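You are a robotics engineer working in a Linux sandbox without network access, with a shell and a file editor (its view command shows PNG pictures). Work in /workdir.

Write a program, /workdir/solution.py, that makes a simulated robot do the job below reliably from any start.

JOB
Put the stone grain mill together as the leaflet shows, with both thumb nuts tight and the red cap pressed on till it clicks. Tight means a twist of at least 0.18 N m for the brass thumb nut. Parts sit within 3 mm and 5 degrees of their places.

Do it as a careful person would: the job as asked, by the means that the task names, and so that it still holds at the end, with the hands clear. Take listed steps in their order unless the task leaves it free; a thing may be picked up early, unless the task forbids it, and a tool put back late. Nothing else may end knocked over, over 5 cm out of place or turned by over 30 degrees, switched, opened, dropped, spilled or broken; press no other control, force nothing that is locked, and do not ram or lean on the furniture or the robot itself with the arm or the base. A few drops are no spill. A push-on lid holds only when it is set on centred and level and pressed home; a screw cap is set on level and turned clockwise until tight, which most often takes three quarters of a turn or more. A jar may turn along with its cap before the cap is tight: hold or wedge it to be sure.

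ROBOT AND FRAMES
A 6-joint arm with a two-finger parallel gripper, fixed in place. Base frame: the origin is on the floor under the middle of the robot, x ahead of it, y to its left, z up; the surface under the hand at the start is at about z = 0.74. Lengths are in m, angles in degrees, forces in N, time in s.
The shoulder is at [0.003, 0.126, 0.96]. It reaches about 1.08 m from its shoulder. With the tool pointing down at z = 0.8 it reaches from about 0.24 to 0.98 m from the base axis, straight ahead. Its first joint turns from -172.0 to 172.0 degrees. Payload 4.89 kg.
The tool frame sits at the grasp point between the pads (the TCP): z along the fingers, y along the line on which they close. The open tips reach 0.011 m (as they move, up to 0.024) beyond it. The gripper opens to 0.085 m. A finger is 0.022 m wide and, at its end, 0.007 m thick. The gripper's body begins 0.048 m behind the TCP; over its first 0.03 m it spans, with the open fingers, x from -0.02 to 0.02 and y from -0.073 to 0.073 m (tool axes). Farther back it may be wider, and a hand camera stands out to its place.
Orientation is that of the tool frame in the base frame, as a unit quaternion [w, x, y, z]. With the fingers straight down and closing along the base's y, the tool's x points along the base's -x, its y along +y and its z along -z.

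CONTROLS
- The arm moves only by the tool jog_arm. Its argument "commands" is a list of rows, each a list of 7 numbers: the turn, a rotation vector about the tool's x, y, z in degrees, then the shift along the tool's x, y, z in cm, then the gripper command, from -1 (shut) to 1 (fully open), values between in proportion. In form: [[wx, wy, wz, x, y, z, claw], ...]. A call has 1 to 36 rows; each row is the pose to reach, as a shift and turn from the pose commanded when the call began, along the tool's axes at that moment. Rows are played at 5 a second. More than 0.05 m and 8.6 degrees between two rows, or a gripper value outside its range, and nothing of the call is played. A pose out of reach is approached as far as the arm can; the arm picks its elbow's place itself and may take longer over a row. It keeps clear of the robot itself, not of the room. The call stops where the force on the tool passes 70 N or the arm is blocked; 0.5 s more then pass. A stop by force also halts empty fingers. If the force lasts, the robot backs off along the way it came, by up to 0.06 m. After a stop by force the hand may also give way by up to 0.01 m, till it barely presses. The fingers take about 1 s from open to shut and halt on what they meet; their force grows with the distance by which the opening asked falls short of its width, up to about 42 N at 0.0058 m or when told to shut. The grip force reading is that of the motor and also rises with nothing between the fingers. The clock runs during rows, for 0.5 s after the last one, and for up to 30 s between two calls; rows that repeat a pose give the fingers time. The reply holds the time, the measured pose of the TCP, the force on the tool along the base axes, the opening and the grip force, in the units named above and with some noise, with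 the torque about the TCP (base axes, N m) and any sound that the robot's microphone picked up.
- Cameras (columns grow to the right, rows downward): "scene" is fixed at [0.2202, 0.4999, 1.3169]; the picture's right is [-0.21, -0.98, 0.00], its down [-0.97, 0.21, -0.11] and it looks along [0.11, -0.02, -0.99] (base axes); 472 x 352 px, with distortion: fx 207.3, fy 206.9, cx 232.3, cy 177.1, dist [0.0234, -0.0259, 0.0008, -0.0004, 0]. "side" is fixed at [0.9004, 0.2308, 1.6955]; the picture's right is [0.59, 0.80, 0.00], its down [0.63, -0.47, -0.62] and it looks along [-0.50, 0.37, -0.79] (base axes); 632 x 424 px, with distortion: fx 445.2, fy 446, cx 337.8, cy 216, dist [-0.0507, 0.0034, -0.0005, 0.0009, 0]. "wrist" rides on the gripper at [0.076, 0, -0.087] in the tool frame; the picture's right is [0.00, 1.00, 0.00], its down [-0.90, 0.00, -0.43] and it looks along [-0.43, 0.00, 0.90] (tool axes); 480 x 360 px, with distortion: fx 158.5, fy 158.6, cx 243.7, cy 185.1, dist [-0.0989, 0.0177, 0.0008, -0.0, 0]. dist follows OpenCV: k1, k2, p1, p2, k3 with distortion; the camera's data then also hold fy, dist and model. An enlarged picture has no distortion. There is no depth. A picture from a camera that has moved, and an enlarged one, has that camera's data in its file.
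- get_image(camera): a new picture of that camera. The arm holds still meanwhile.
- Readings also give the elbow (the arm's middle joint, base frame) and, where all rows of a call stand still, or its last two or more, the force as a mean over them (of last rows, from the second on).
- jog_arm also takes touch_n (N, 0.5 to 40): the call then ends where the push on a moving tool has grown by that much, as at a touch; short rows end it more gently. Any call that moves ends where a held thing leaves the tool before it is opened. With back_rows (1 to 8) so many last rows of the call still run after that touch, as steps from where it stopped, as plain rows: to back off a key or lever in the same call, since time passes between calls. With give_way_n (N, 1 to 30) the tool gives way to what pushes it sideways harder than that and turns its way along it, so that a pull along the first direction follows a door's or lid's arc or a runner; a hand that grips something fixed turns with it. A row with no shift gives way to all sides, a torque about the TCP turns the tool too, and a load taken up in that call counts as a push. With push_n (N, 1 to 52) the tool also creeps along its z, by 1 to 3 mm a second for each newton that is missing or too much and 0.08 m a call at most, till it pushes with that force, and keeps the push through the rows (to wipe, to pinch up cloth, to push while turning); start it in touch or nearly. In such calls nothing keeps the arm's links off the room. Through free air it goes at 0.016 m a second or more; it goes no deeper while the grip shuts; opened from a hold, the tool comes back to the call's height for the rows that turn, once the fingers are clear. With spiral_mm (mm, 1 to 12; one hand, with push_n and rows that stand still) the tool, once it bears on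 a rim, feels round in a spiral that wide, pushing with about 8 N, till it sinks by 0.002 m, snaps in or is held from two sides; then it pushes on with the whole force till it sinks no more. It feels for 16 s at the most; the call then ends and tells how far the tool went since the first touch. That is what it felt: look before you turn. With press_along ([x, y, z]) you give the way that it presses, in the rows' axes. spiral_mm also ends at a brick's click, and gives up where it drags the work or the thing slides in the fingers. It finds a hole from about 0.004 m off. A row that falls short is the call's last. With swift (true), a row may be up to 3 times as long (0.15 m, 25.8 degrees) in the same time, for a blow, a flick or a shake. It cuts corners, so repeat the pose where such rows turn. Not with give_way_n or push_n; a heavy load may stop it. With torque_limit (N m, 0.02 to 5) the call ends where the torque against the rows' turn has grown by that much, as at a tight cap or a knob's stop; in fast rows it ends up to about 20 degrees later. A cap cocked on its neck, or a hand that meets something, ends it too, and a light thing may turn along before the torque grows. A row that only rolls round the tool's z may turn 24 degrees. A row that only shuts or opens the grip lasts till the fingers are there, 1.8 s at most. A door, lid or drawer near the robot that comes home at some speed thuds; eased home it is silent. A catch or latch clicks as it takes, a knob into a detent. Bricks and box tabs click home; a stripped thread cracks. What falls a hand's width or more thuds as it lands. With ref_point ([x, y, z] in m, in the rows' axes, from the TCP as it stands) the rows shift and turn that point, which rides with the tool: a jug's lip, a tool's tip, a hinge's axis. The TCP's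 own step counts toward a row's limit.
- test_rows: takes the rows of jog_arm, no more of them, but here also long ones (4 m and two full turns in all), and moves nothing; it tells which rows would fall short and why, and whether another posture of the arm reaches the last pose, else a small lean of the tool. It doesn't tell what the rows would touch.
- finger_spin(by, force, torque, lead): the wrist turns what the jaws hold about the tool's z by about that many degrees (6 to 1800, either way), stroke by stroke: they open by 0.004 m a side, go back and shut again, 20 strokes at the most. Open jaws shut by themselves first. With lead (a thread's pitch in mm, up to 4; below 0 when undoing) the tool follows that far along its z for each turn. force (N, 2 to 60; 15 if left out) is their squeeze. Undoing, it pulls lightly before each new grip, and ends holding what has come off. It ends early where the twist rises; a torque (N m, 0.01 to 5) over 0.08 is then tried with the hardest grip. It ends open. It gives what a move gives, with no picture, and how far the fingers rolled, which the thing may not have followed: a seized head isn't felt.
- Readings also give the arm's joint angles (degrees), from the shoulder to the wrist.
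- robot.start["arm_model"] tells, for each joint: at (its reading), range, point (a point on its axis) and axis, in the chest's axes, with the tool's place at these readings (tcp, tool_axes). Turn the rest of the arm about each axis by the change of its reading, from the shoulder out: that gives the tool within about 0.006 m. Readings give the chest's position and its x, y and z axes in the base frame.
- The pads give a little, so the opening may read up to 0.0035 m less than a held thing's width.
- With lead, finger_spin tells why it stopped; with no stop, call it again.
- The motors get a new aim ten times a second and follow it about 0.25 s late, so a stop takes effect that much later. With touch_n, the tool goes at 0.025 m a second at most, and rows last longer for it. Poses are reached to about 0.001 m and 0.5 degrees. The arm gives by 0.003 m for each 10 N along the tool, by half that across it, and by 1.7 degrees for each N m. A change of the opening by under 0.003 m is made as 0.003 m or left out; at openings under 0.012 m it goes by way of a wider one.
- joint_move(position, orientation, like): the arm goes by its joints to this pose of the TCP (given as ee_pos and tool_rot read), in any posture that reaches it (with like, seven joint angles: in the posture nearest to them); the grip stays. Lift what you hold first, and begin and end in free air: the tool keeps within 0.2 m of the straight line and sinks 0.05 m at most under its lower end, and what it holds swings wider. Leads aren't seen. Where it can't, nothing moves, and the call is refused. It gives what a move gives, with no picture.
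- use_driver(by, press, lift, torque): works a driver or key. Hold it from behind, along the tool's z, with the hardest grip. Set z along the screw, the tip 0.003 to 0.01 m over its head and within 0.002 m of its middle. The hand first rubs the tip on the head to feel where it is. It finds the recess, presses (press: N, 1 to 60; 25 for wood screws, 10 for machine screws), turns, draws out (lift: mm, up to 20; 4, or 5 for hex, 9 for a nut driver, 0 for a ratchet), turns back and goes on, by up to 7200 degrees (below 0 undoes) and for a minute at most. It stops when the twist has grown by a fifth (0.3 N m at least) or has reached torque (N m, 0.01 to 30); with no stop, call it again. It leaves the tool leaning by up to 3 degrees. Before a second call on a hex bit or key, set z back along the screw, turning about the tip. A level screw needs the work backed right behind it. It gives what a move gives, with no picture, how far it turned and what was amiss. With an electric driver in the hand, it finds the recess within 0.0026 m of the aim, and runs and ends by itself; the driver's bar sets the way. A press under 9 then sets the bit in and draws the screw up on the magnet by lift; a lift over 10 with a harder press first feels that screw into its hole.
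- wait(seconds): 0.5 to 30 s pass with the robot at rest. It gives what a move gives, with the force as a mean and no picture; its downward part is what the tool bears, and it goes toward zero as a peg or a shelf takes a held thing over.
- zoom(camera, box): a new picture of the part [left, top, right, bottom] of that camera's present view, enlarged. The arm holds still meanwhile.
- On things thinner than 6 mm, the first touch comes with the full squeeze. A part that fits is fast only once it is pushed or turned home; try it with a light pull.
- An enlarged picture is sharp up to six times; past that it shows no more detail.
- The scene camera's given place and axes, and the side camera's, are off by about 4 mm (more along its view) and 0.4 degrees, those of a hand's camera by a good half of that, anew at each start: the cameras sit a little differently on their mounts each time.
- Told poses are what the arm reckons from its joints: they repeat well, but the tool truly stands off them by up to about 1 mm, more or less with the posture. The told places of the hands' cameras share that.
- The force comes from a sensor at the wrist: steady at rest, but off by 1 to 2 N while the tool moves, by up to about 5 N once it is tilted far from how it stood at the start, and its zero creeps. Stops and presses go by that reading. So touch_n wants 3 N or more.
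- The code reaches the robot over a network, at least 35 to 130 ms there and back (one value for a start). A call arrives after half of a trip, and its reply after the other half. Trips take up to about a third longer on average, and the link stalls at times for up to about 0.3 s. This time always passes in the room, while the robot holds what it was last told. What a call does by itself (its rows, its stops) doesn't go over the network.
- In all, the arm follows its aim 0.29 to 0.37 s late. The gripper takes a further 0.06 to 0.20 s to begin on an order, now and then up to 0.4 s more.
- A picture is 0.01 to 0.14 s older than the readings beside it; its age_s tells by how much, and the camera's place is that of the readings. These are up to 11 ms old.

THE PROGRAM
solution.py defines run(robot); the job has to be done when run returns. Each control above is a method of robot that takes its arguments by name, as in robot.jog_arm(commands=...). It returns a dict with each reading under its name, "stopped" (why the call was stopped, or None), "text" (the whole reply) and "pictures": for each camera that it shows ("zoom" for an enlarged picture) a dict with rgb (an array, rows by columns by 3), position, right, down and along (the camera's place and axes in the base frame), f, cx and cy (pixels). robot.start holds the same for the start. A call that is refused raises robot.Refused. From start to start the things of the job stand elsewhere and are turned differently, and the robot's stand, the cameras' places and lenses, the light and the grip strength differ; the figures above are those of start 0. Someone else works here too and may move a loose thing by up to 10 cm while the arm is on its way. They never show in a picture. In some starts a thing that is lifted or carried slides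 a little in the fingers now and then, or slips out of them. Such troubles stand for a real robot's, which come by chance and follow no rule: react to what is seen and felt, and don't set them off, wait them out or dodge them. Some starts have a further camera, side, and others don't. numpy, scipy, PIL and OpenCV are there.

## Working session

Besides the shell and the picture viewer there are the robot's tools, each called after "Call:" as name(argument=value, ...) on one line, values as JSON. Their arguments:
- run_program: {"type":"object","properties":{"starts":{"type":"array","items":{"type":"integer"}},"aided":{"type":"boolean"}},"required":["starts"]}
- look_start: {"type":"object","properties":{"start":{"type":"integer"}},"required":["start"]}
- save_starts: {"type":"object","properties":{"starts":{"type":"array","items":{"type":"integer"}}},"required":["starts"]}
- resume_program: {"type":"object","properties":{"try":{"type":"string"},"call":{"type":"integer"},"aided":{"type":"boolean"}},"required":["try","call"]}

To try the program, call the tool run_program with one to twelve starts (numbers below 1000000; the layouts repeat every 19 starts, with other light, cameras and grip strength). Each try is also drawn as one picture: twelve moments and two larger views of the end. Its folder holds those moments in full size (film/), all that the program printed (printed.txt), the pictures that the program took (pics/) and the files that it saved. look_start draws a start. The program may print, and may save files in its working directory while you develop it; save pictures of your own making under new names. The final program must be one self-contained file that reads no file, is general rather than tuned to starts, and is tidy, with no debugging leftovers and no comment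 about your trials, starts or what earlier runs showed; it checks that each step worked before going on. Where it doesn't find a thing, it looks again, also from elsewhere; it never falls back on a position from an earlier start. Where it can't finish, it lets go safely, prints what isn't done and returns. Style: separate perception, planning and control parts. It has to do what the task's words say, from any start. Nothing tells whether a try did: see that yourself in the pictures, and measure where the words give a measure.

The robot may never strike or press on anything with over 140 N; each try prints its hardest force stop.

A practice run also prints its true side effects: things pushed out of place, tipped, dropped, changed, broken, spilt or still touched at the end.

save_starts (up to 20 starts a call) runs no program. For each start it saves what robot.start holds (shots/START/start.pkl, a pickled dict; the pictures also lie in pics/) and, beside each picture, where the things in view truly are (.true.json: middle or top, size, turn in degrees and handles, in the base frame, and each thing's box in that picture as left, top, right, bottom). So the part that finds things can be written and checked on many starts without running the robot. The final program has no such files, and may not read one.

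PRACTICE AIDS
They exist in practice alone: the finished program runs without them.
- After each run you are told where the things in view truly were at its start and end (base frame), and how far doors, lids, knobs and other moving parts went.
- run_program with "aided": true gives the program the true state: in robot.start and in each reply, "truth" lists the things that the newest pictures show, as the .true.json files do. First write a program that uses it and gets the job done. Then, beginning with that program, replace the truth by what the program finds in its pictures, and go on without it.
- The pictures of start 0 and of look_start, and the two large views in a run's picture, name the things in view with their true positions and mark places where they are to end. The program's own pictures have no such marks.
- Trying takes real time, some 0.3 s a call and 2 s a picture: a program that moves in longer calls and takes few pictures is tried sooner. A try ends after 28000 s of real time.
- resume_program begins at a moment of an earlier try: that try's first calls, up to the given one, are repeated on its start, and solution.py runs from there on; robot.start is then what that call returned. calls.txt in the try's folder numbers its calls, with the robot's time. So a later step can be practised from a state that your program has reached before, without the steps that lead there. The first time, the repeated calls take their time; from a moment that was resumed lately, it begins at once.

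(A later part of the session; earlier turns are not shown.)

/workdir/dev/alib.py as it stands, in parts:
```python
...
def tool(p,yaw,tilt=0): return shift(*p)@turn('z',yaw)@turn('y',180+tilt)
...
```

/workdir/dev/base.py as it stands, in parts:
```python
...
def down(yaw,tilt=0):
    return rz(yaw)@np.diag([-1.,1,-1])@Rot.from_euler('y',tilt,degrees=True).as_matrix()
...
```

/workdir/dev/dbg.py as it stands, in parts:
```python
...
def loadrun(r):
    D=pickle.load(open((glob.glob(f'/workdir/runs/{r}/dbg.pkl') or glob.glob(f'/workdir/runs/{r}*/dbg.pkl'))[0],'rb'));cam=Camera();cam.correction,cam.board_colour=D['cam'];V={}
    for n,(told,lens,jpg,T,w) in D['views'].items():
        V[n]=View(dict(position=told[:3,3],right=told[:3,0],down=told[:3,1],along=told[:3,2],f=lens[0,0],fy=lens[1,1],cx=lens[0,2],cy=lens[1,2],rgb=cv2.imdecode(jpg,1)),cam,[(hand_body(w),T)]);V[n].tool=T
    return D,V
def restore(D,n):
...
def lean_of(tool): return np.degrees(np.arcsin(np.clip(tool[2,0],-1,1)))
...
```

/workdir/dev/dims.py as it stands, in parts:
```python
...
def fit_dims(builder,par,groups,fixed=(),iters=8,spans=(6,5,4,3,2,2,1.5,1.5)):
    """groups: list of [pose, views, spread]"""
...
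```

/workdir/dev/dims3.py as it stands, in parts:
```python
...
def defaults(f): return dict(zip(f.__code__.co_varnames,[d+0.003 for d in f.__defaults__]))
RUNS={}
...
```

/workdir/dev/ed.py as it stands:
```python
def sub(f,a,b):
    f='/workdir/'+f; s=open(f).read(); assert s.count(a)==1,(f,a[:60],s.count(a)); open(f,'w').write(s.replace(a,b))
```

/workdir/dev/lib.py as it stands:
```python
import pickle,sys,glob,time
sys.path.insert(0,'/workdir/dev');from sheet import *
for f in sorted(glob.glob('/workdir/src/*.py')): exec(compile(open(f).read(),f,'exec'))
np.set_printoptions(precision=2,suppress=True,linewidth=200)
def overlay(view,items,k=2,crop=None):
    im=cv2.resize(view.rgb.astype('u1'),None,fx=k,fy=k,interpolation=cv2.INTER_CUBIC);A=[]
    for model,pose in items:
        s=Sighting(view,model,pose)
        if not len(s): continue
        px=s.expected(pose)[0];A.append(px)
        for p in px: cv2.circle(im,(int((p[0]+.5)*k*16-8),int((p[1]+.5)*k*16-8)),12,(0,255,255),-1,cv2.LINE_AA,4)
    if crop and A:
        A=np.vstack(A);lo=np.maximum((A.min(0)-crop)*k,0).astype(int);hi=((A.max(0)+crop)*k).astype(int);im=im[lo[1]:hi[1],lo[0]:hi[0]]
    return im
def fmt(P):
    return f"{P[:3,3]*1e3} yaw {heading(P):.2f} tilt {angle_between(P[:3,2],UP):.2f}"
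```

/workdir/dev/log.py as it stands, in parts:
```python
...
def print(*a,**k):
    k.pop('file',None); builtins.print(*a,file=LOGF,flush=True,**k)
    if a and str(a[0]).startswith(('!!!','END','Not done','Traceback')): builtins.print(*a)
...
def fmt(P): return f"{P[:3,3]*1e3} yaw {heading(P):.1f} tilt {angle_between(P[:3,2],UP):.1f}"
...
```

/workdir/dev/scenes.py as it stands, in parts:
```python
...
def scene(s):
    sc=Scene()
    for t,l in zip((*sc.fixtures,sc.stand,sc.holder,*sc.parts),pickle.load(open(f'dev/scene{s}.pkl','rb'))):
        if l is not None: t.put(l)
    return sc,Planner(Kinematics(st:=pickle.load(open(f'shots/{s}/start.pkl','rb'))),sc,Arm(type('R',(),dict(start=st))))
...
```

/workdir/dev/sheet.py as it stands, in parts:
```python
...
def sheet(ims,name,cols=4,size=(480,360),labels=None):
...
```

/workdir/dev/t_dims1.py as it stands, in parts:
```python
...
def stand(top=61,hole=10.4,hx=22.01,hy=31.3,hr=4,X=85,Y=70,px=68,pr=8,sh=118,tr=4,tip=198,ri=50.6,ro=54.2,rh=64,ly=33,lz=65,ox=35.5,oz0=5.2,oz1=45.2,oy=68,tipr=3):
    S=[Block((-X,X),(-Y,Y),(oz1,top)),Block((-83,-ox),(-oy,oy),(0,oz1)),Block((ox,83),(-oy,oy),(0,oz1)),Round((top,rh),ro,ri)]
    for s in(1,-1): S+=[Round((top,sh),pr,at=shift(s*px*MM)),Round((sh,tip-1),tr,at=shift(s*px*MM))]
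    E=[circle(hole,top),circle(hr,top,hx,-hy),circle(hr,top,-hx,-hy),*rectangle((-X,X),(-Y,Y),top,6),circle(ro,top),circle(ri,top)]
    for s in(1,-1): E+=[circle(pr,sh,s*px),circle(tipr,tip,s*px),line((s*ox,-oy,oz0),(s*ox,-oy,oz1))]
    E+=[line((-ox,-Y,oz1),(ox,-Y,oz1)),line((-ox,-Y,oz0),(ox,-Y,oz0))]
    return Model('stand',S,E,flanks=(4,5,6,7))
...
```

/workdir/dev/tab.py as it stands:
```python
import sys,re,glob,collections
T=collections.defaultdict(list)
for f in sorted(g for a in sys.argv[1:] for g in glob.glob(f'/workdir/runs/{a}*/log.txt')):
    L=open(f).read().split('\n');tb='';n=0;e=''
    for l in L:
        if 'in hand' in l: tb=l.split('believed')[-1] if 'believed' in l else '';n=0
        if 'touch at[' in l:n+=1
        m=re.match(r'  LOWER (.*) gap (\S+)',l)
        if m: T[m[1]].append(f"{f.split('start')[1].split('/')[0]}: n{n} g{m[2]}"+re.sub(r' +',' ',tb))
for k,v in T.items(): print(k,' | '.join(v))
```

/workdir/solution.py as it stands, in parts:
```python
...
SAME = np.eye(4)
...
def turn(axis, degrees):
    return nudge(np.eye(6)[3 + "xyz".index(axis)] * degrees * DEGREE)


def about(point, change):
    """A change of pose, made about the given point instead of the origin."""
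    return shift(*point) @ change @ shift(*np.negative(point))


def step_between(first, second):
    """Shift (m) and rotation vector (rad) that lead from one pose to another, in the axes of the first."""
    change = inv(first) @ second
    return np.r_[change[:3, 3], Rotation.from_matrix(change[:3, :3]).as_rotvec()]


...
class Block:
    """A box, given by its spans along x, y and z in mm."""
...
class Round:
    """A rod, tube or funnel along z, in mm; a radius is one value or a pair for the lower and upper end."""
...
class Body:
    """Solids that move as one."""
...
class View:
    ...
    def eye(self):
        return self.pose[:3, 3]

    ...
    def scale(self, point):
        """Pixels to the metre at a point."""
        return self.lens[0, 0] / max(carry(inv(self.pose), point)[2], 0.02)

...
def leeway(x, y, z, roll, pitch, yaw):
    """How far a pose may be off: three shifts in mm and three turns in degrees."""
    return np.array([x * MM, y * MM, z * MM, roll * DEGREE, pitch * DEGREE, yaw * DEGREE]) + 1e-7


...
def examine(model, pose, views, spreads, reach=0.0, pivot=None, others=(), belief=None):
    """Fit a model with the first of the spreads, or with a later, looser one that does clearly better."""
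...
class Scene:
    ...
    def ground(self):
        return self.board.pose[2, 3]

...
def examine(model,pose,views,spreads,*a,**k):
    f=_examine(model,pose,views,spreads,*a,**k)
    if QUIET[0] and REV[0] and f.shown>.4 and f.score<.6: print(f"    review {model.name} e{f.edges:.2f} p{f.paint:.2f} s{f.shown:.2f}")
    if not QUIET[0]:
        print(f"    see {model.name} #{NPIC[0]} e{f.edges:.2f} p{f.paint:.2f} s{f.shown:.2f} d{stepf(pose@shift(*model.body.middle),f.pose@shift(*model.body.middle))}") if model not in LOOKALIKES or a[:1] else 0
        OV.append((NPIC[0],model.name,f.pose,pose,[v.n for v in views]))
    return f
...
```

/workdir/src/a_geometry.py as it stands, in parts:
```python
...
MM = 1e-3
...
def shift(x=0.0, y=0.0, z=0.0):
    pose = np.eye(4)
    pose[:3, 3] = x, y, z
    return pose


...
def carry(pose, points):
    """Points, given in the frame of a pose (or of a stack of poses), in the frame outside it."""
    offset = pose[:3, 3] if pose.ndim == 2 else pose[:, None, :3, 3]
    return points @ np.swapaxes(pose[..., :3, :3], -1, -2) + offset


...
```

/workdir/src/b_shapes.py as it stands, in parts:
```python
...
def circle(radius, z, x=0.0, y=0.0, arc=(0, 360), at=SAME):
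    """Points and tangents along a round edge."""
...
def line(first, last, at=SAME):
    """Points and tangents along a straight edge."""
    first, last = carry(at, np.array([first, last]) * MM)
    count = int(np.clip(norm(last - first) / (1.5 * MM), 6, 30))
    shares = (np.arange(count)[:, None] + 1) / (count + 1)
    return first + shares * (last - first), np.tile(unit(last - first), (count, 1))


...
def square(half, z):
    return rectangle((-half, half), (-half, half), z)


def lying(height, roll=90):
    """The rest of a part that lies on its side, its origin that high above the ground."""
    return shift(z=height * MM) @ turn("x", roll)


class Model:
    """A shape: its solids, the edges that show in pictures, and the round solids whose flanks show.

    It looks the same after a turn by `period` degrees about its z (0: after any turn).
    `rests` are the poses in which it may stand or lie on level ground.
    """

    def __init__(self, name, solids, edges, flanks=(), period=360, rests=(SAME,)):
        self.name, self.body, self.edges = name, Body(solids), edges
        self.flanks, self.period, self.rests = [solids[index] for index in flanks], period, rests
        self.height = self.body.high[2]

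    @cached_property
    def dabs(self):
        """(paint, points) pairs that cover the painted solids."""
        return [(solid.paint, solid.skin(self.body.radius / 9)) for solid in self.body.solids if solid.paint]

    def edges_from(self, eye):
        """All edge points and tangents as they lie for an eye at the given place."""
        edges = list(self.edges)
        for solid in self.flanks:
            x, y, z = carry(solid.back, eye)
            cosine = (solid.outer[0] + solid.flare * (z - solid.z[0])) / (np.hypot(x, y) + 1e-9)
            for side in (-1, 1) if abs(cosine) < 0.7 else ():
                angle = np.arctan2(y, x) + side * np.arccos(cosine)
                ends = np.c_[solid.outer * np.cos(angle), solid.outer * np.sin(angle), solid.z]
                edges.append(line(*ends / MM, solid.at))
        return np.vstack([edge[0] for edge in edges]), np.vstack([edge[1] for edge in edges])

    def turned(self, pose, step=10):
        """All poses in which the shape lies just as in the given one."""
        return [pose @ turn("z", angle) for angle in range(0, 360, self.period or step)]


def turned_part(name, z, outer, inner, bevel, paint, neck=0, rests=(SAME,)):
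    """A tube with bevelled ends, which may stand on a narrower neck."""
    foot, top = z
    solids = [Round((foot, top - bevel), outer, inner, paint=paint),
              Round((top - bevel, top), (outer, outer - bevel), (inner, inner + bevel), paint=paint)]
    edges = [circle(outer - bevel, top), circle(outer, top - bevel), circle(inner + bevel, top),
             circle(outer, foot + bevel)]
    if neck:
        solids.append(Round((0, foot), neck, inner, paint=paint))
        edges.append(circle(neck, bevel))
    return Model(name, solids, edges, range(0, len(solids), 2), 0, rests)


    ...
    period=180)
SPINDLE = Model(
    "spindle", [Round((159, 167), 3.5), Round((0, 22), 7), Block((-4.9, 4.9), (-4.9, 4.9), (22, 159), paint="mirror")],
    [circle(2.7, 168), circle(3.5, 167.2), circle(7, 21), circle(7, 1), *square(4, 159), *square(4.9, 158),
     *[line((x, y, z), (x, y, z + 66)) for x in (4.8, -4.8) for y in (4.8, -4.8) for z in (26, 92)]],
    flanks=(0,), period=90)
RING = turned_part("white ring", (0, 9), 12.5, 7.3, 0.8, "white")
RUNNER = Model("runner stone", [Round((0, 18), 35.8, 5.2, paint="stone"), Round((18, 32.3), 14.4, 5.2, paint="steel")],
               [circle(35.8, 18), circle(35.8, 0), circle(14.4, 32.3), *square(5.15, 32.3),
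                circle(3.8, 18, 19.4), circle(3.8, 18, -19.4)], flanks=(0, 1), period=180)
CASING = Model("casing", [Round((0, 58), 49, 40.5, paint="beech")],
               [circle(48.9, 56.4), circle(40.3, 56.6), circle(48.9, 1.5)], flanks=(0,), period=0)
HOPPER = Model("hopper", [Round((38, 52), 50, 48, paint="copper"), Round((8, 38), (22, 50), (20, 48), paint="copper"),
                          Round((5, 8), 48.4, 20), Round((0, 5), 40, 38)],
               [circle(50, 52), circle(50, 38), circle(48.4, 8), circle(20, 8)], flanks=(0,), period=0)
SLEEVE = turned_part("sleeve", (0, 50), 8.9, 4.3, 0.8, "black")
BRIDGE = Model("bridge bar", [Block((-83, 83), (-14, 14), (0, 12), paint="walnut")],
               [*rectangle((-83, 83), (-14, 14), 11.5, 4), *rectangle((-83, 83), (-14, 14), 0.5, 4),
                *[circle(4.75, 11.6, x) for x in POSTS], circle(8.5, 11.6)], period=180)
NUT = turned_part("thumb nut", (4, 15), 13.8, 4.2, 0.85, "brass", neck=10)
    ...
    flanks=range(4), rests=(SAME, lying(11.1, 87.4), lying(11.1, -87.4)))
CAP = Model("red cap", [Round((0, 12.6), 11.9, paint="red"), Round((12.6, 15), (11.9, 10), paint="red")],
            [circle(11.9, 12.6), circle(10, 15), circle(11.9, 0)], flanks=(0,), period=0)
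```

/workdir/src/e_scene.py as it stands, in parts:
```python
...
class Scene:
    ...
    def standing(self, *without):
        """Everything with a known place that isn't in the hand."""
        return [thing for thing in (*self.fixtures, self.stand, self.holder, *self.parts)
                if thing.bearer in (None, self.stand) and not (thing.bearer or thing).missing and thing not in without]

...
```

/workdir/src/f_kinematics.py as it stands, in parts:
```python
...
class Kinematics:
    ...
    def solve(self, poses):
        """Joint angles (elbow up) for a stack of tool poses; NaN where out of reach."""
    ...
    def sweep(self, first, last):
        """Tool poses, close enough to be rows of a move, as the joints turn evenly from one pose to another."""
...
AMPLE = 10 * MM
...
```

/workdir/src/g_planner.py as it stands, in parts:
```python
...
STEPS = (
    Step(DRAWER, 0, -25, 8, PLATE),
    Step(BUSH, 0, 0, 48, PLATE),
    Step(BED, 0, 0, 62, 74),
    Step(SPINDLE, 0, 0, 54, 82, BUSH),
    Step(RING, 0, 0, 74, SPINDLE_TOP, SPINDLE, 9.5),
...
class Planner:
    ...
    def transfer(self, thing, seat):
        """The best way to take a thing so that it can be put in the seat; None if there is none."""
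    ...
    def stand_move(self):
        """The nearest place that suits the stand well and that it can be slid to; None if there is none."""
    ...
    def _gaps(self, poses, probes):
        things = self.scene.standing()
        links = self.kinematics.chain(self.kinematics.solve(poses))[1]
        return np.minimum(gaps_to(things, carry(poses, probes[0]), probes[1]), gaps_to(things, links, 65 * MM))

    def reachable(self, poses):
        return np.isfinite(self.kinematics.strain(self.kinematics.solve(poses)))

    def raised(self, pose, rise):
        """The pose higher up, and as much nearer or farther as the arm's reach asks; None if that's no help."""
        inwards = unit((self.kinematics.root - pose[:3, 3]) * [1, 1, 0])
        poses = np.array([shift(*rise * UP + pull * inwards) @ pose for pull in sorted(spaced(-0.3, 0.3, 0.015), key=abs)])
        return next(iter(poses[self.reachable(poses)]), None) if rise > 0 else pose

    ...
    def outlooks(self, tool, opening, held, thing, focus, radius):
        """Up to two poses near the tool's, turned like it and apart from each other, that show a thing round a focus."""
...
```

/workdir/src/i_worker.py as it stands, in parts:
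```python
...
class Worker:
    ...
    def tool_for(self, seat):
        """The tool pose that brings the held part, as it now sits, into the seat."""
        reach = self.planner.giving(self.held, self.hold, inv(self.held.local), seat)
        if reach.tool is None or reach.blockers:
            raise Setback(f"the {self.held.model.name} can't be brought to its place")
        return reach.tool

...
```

```bash
cd /workdir; cat > /tmp/t.py <<'EOF'
exec(open('/workdir/dev/dbg.py').read())
D,V=loadrun('023_start40')
w=restore(D,277);p=w.planner;step=STEPS[6];sc=w.scene
seat=p.seat(step);mouth=shift(*seat.way[-1])@w.tool_for(seat);focus=carry(sc.stand.pose,step.focus)
print('start',fmt(w.arm.pose),w.kinematics.solve([w.arm.pose]),'\nmouth',fmt(mouth),w.kinematics.solve([mouth]))
for goal in p.outlooks(mouth,w.arm.width,w.held,sc.stand,focus,step.radius):
    print('goal',fmt(goal),w.kinematics.solve([goal]));start=w.arm.pose
    probes=p.probes(w.arm.width,w.held);ends=np.array([start,goal]);needed=np.minimum(p._gaps(ends,probes).min(0),AMPLE)-2*MM
    lowest=carry(ends,probes[0])[...,2].min(1)-sc.ground
    for level in p.FLIGHT+.04*np.arange(8):
        vias=[start,p.raised(start,level-lowest[0]),p.raised(goal,level-lowest[1]),goal]
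        if any(v is None for v in vias): print(level,'via none',[v is None for v in vias]);continue
        legs=[w.kinematics.sweep(*q) for q in zip(vias,vias[1:]) if q[0] is not q[1]];poses=np.vstack(legs)
        g=p._gaps(poses,probes)>needed
        print(level,[len(l) for l in legs],'unreach',np.flatnonzero(~p.reachable(poses)),[(t.model.name,np.flatnonzero(~g[:,i])) for i,t in enumerate(sc.standing()) if not g[:,i].all()])
ims=[V[n].rgb.astype('u1') for n in (248,250,254,267,269,273,276) if n in V]
sheet(ims,'m1.png',cols=4,size=(450,338))
EOF
python3 /tmp/t.py
```

```text
start [492.6 557.4 870.1] yaw -170.63 tilt 139.87 [[35.42 55.95 46.22 65.12 73.33 20.52]] 
mouth [ 364.52  599.67 1053.78] yaw -60.51 tilt 139.01 [[ 62.94  40.82  49.47  64.67 123.16 -48.79]]
goal [ 403.41  638.56 1058.78] yaw -60.51 tilt 139.01 [[ 61.74  51.19  30.43  56.72 123.67 -50.09]]
0.09 [2, 16] unreach [] [('stand', array([ 3,  4,  5,  6,  7,  8,  9, 10, 11, 12, 13, 14, 15])), ('spindle', array([12, 13, 14, 15, 16]))]
0.13 [4, 16] unreach [] [('stand', array([ 6,  7,  8,  9, 10, 11, 12, 13, 14, 15, 16])), ('spindle', array([14, 15, 16, 17, 18]))]
0.16999999999999998 [5, 16] unreach [] [('stand', array([ 7,  8,  9, 10, 11, 12, 13, 14, 15, 16])), ('spindle', array([15, 16, 17, 18, 19]))]
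0.21 [7, 16] unreach [] [('stand', array([ 8,  9, 10, 11, 12, 16])), ('spindle', array([16, 17, 18, 19, 20, 21]))]
0.25 [9, 16, 1] unreach [] [('stand', array([5, 6])), ('spindle', array([17, 18, 19]))]
0.29000000000000004 [11, 16, 3] unreach [] [('stand', array([4, 5, 6]))]
0.32999999999999996 [14, 16, 5] unreach [] [('stand', array([3, 4, 5, 6]))]
0.37 via none [False, True, False, False]
goal [ 364.52  599.67 1058.78] yaw -60.51 tilt 139.01 [[ 62.94  40.82  48.74  63.94 123.16 -48.79]]
0.09 [2, 16] unreach [] [('stand', array([ 3,  4,  5,  6,  7,  8,  9, 10, 11, 12, 13, 14])), ('spindle', array([ 8,  9, 10, 11, 12]))]
0.13 [4, 16] unreach [] [('stand', array([ 5,  6,  7,  8, 12, 13, 14, 15, 16])), ('spindle', array([10, 11, 12, 13, 14]))]
0.16999999999999998 [5, 16] unreach [] [('stand', array([ 6,  7,  8,  9, 13, 14, 15, 16])), ('spindle', array([11, 12, 13, 14, 15]))]
0.21 [7, 16] unreach [] [('stand', array([8, 9])), ('spindle', array([13, 14, 15, 16]))]
0.25 [9, 16, 1] unreach [] [('stand', array([5, 6])), ('spindle', array([14, 15, 16]))]
0.29000000000000004 [11, 16, 3] unreach [] [('stand', array([4, 5, 6]))]
0.32999999999999996 [14, 16, 4] unreach [] [('stand', array([3, 4, 5, 6]))]
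0.37 via none [False, True, False, False]
```

View /workdir/m1.png

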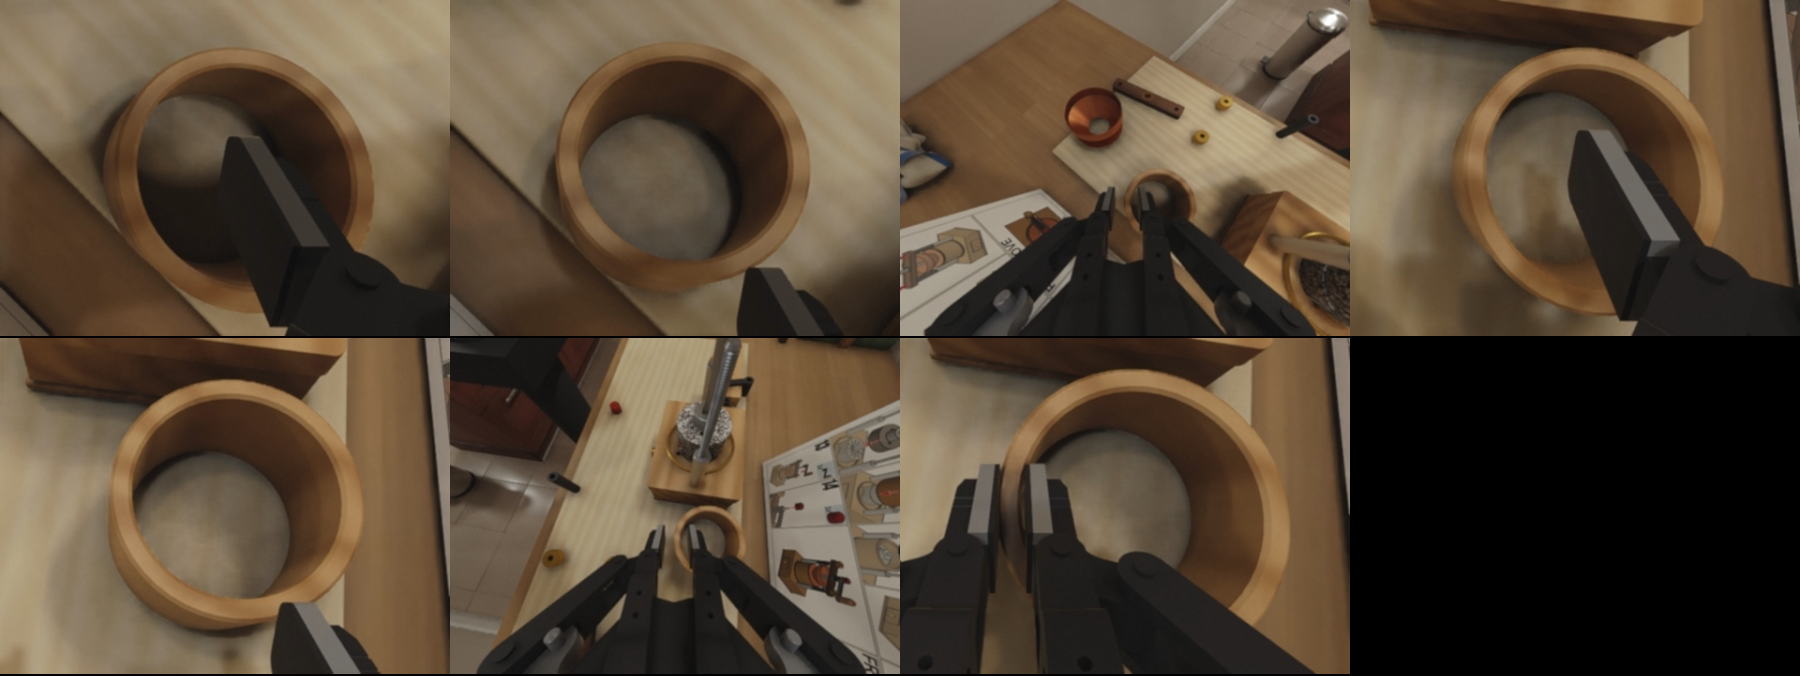

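```bash
cd /workdir; cat > /tmp/t.py <<'EOF'
exec(open('/workdir/dev/dbg.py').read())
D,V=loadrun('023_start40')
for n in (245,264): print(fmt(restore(D,n).scene.parts[6].pose))
print(fmt(V[254].tool),lean_of(V[254].tool),V[254].tool[:3,:3])
D,V=loadrun('023_start47')
w=restore(D,31);print(fmt(w.scene.stand.pose));s=w.planner.stand_move();print(fmt(s.poses[0]));t=w.planner.transfer(w.scene.stand,s);print(fmt(t.hold.at),fmt(t.tool))
for n,nm,P,P0,vs in D['ov']:
    if nm=='stand' and 31<n<135: print(n,fmt(P0),'->',fmt(P))
for n in (78,131): print(n,fmt(restore(D,n).scene.stand.pose))
EOF
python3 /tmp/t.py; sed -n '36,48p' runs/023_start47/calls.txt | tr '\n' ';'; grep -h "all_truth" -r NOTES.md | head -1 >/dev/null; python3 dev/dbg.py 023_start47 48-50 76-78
```

```text
[532.37 620.49 752.82] yaw 4.34 tilt 0.42
[476.6  601.17 752.64] yaw -12.64 tilt 0.40
[561.4 656.7 870.6] yaw -50.62 tilt 139.68 40.31531495142811 [[ 0.48 -0.77  0.42]
 [-0.59 -0.64 -0.5 ]
 [ 0.65 -0.01 -0.76]]
[354.2  720.41 751.89] yaw -93.92 tilt 0.16
[353.24 706.44 751.87] yaw -79.92 tilt 0.16
[ 68.   0. 108.] yaw 90.00 tilt 0.00 [345.09 652.62 874.54] yaw -3.97 tilt 155.11
35 [354.2  720.41 751.89] yaw -93.92 tilt 0.16 -> [354.78 720.3  751.94] yaw -93.90 tilt 0.12
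50 [351.6  708.39 752.36] yaw -79.82 tilt 0.56 -> [355.21 709.16 751.81] yaw -81.53 tilt 0.81
63 [361.14 708.92 751.75] yaw -88.70 tilt 0.09 -> [361.59 709.21 751.92] yaw -88.64 tilt 0.19
78 [359.28 707.43 751.12] yaw -81.78 tilt 0.29 -> [362.99 709.53 751.22] yaw -84.52 tilt 0.68
110 [362.99 709.53 751.22] yaw -84.52 tilt 0.68 -> [364.29 709.11 751.95] yaw -86.90 tilt 0.26
123 [359.65 708.63 752.32] yaw -77.51 tilt 0.53 -> [363.36 710.25 752.83] yaw -78.66 tilt 1.16
78 [362.99 709.53 751.22] yaw -84.52 tilt 0.68
131 [368.48 708.22 752.17] yaw -84.83 tilt 0.07
36 101.7 s jog_arm;37 103.4 s jog_arm;38 104.8 s jog_arm;39 106.1 s jog_arm;40 107.4 s jog_arm;41 107.5 s zoom;42 110.8 s jog_arm;43 112.9 s jog_arm;44 115.2 s jog_arm;45 117.7 s jog_arm;46 120.5 s jog_arm;47 127.6 s jog_arm;48 127.7 s zoom;
```

View /workdir/m1.png

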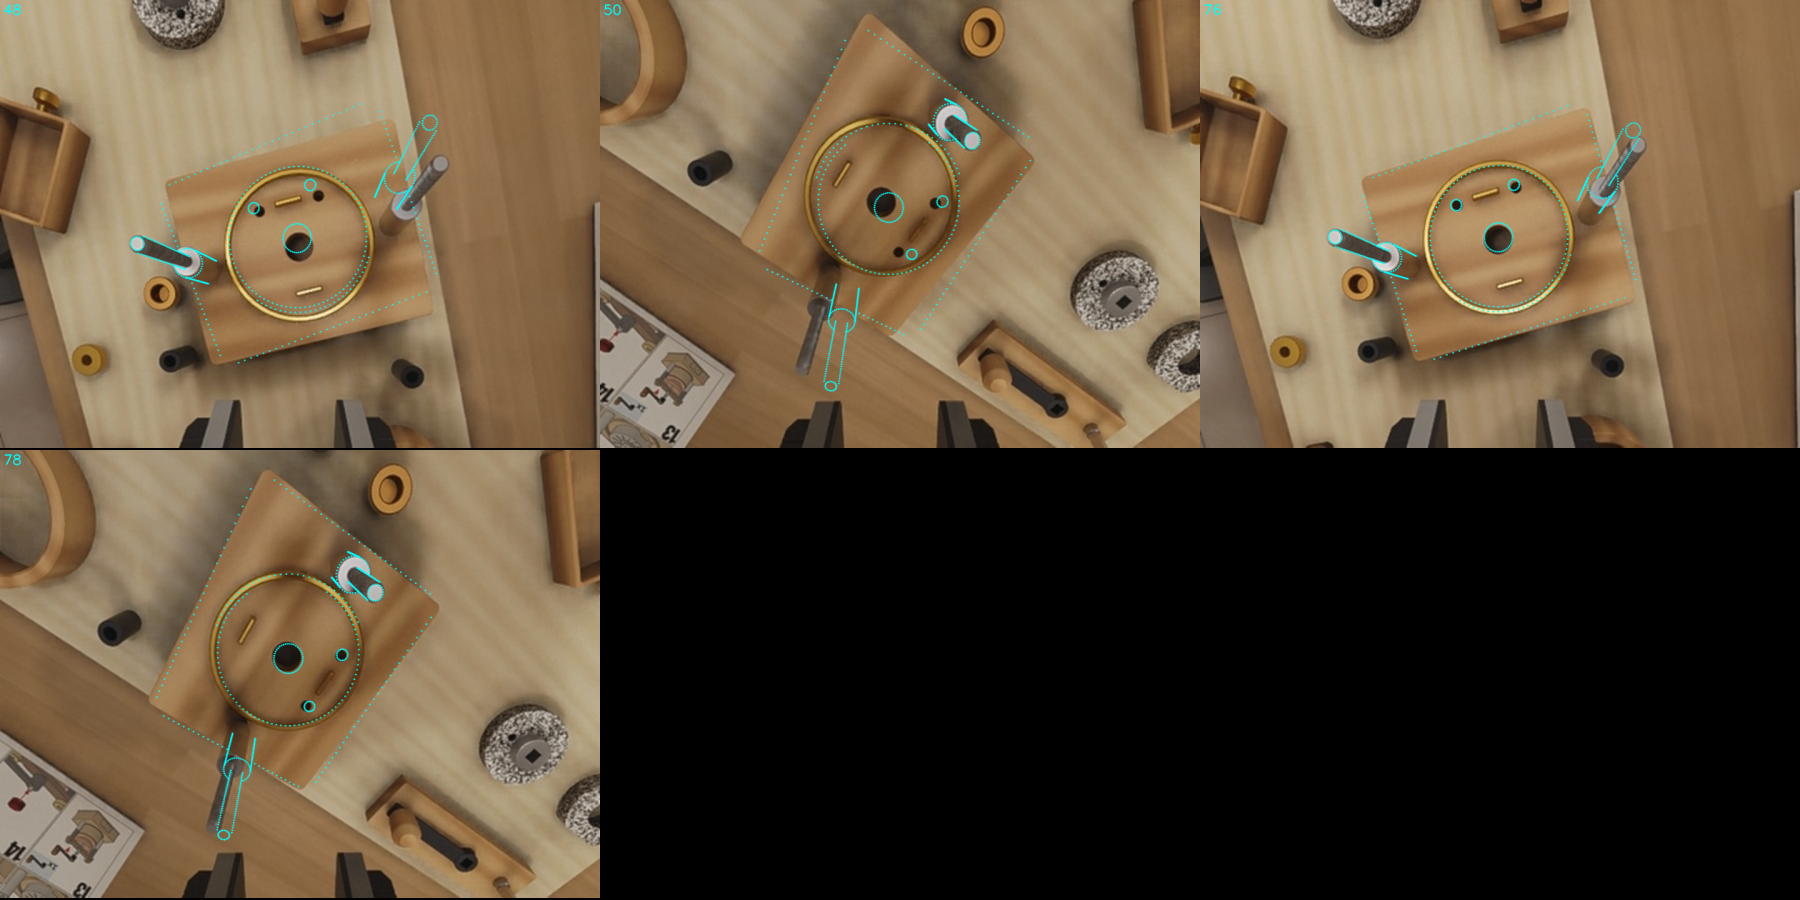

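```bash
cd /workdir; cp -r src /workdir/dev/src_023; cat dev/ed.py
python3 - <<'EOF'
import sys;sys.path.insert(0,'dev')
from ed import sub
f='src/b_shapes.py'
sub(f,'''    """The rest of a part that lies on its side, its origin that high above the ground."""''','''    """The rest of a part that is rolled over, its origin that high above the ground."""''')
sub(f,'''    It looks the same after a turn by `period` degrees about its z (0: after any turn).
    `rests` are the poses in which it may stand or lie on level ground.
    """

    def __init__(self, name, solids, edges, flanks=(), period=360, rests=(SAME,)):
        self.name, self.body, self.edges = name, Body(solids), edges
        self.flanks, self.period, self.rests = [solids[index] for index in flanks], period, rests
        self.height = self.body.high[2]
''','''    It looks the same after a turn by `period` degrees about its z (0: after any turn) and, if it is `reversible`,
    upside down. `rests` are the poses in which it may stand or lie; the edges of its `underside` show only from below.
    """

    def __init__(self, name, solids, edges, flanks=(), period=360, rests=(SAME,), underside=(), reversible=False):
        self.name, self.body, self.edges, self.underside = name, Body(solids), edges, underside
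        self.flanks, self.period, self.rests = [solids[index] for index in flanks], period, rests
        self.height, self.reversible = self.body.high[2], reversible
        self.flip = about(self.body.middle, turn("x", 180))
''')
sub(f,'''        edges = list(self.edges)
''','''        edges = [*self.edges, *(self.underside if eye[2] < 0 else ())]
''')
sub(f,'''        return [pose @ turn("z", angle) for angle in range(0, 360, self.period or step)]
''','''        return [pose @ way_up @ turn("z", angle) for way_up in ((SAME, self.flip) if self.reversible else (SAME,))
                for angle in range(0, 360, self.period or step)]
''')
sub(f,'''bevel, paint, neck=0, rests=(SAME,)):''','''bevel, paint, neck=0):''')
sub(f,'''    if neck:
        solids.append(Round((0, foot), neck, inner, paint=paint))
        edges.append(circle(neck, bevel))
    return Model(name, solids, edges, range(0, len(solids), 2), 0, rests)
''','''    underside, rests = [circle(outer - bevel, foot), circle(inner + bevel, 0)], [SAME, lying(outer)]
    if neck:
        solids.append(Round((0, foot), neck, inner, paint=paint))
        edges.append(circle(neck, bevel))
        underside += [circle(neck - bevel, 0), circle(neck, foot)]
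        rests.append(lying(top, 180))
    return Model(name, solids, edges, range(0, len(solids), 2), 0, rests, underside, reversible=not neck)
''')
s=open(f).read()
a=s.index('SPINDLE = Model(');b=s.index('RING = turned')
s=s[:a]+'''SPINDLE = Model(
    "spindle",
    [Round((159, 167), 3.5), Round((0, 26), 7), Block((-4.9, 4.9), (-4.9, 4.9), (26, 159), paint="mirror")],
    [circle(2.7, 168), circle(3.5, 167.2), *square(4, 159), *square(4.9, 158), *square(4.9, 27.6),
     circle(6, 27), circle(7, 26), circle(7, 1),
     *[line((x, y, z), (x, y, z + 64)) for x in (4.85, -4.85) for y in (4.85, -4.85) for z in (29, 93)]],
    flanks=(0, 1), period=90, rests=(SAME, lying(7, 91), lying(7, 70), lying(62, 110)))
'''+s[b:]
a=s.index('CASING = Model(');b=s.index('SLEEVE = turned')
s=s[:a]+'''CASING = Model("casing", [Round((0, 58), 49, 40.5, paint="beech")],
               [circle(48.9, 56.4), circle(40.3, 56.6), circle(48.9, 1.5)],
               flanks=(0,), period=0, rests=(SAME, lying(49)), underside=[circle(40.3, 1.4)], reversible=True)
HOPPER = Model("hopper",
               [Round((35, 52.3), 49, 48, paint="copper"), Round((9, 35), (22, 49), (21, 48), paint="copper"),
                Round((6, 8.5), 48.9, 21), Round((0, 6), 40, 38)],
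               [circle(48.9, 52.3), circle(48.3, 36.5), circle(49, 33), circle(48.9, 9), circle(20.6, 7.9)],
               flanks=(0,), period=0, rests=(SAME, lying(49)))
'''+s[b:]
a=s.index('CAP = Model(')
s=s[:a]+'''CAP = Model("red cap", [Round((0, 13), 12, paint="red"), Round((13, 15.1), (12, 10), paint="red")],
            [circle(12, 13), circle(10, 15.1), circle(12, 0.8)], flanks=(0,), period=0,
            rests=(SAME, lying(12), lying(15, 180)), underside=[circle(11.2, 0), circle(3.8, 0)])


'''
open(f,'w').write(s)
EOF
cat > /tmp/t.py <<'EOF'
exec(open('/workdir/dev/dims3.py').read())
R22=['023_start38','023_start40','023_start41','023_start42','023_start43','023_start56']
def hop(R=48.9,top=52.3,k=36.5,Ri=48.3,ko=33.0,F=48.9,fz=9.0,r=20.6,rz=7.9):
    return Model("hopper", HOPPER.body.solids,[circle(R, top), circle(Ri, k), circle(R,ko), circle(F, fz), circle(r, rz)], flanks=(0,), period=0)
G=[]
for r in R22:
    RUNS[r]=loadrun(r);D,V=RUNS[r];g=D['states']['end']['things'][0][0][2,3];seen=set()
    for n,nm,P,P0,vs in D['ov']:
        if nm=='hopper' and len(vs)==2 and V[vs[0]].scale(P[:3,3])>900 and tuple(vs) not in seen:
            seen.add(tuple(vs));z=g if P[2,3]-g<.02 else g+.114
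            G.append([shift(*P[:2,3],z),[V[k] for k in vs],[.002,.002,5e-5,1e-4,1e-4,.05]])
M=fit_dims(hop,defaults(hop),G,('Ri',),spans=(5,4,3,3,2,2,1.5,1.5))
for g in G:
    f=examine(M,g[0],g[1],[leeway(2,2,3,3,3,1)]);print('%.2f'%f.edges,step_between(g[0],f.pose)*[1e3,1e3,1e3,57,57,57])
EOF
python3 /tmp/t.py
```

```text
def sub(f,a,b):
    f='/workdir/'+f; s=open(f).read(); assert s.count(a)==1,(f,a[:60],s.count(a)); open(f,'w').write(s.replace(a,b))
hop R=49.07 top=51.77 k=36.30 ko=31.54 F=49.10 fz=8.99(~0.2) r=20.74 rz=6.98
0.77 [ 0.14  0.21  0.08  0.72 -0.46  0.36]
0.74 [ 0.25  0.17  0.39  0.03 -0.27  0.02]
0.73 [ 0.02  0.03 -0.25 -0.28 -0.1   0.1 ]
0.75 [-0.01 -0.28  0.29 -0.33  0.03  0.04]
0.77 [ 0.05 -0.08 -0.2  -0.72 -0.03  0.07]
0.75 [ 0.06 -0.11 -0.05 -0.2  -0.13 -0.12]
0.78 [-0.19  0.    0.22  0.06  0.23  0.07]
0.77 [-0.17 -0.04  0.18  0.06  0.22  0.07]
0.76 [-0.02 -0.05  0.05 -0.09  0.03 -0.02]
0.76 [-0.   -0.05 -0.01 -0.07 -0.01 -0.03]
0.78 [ 0.06 -0.07 -0.26 -0.62  0.04  0.18]
0.78 [ 0.06 -0.18  0.28 -0.11 -0.1  -0.12]
```

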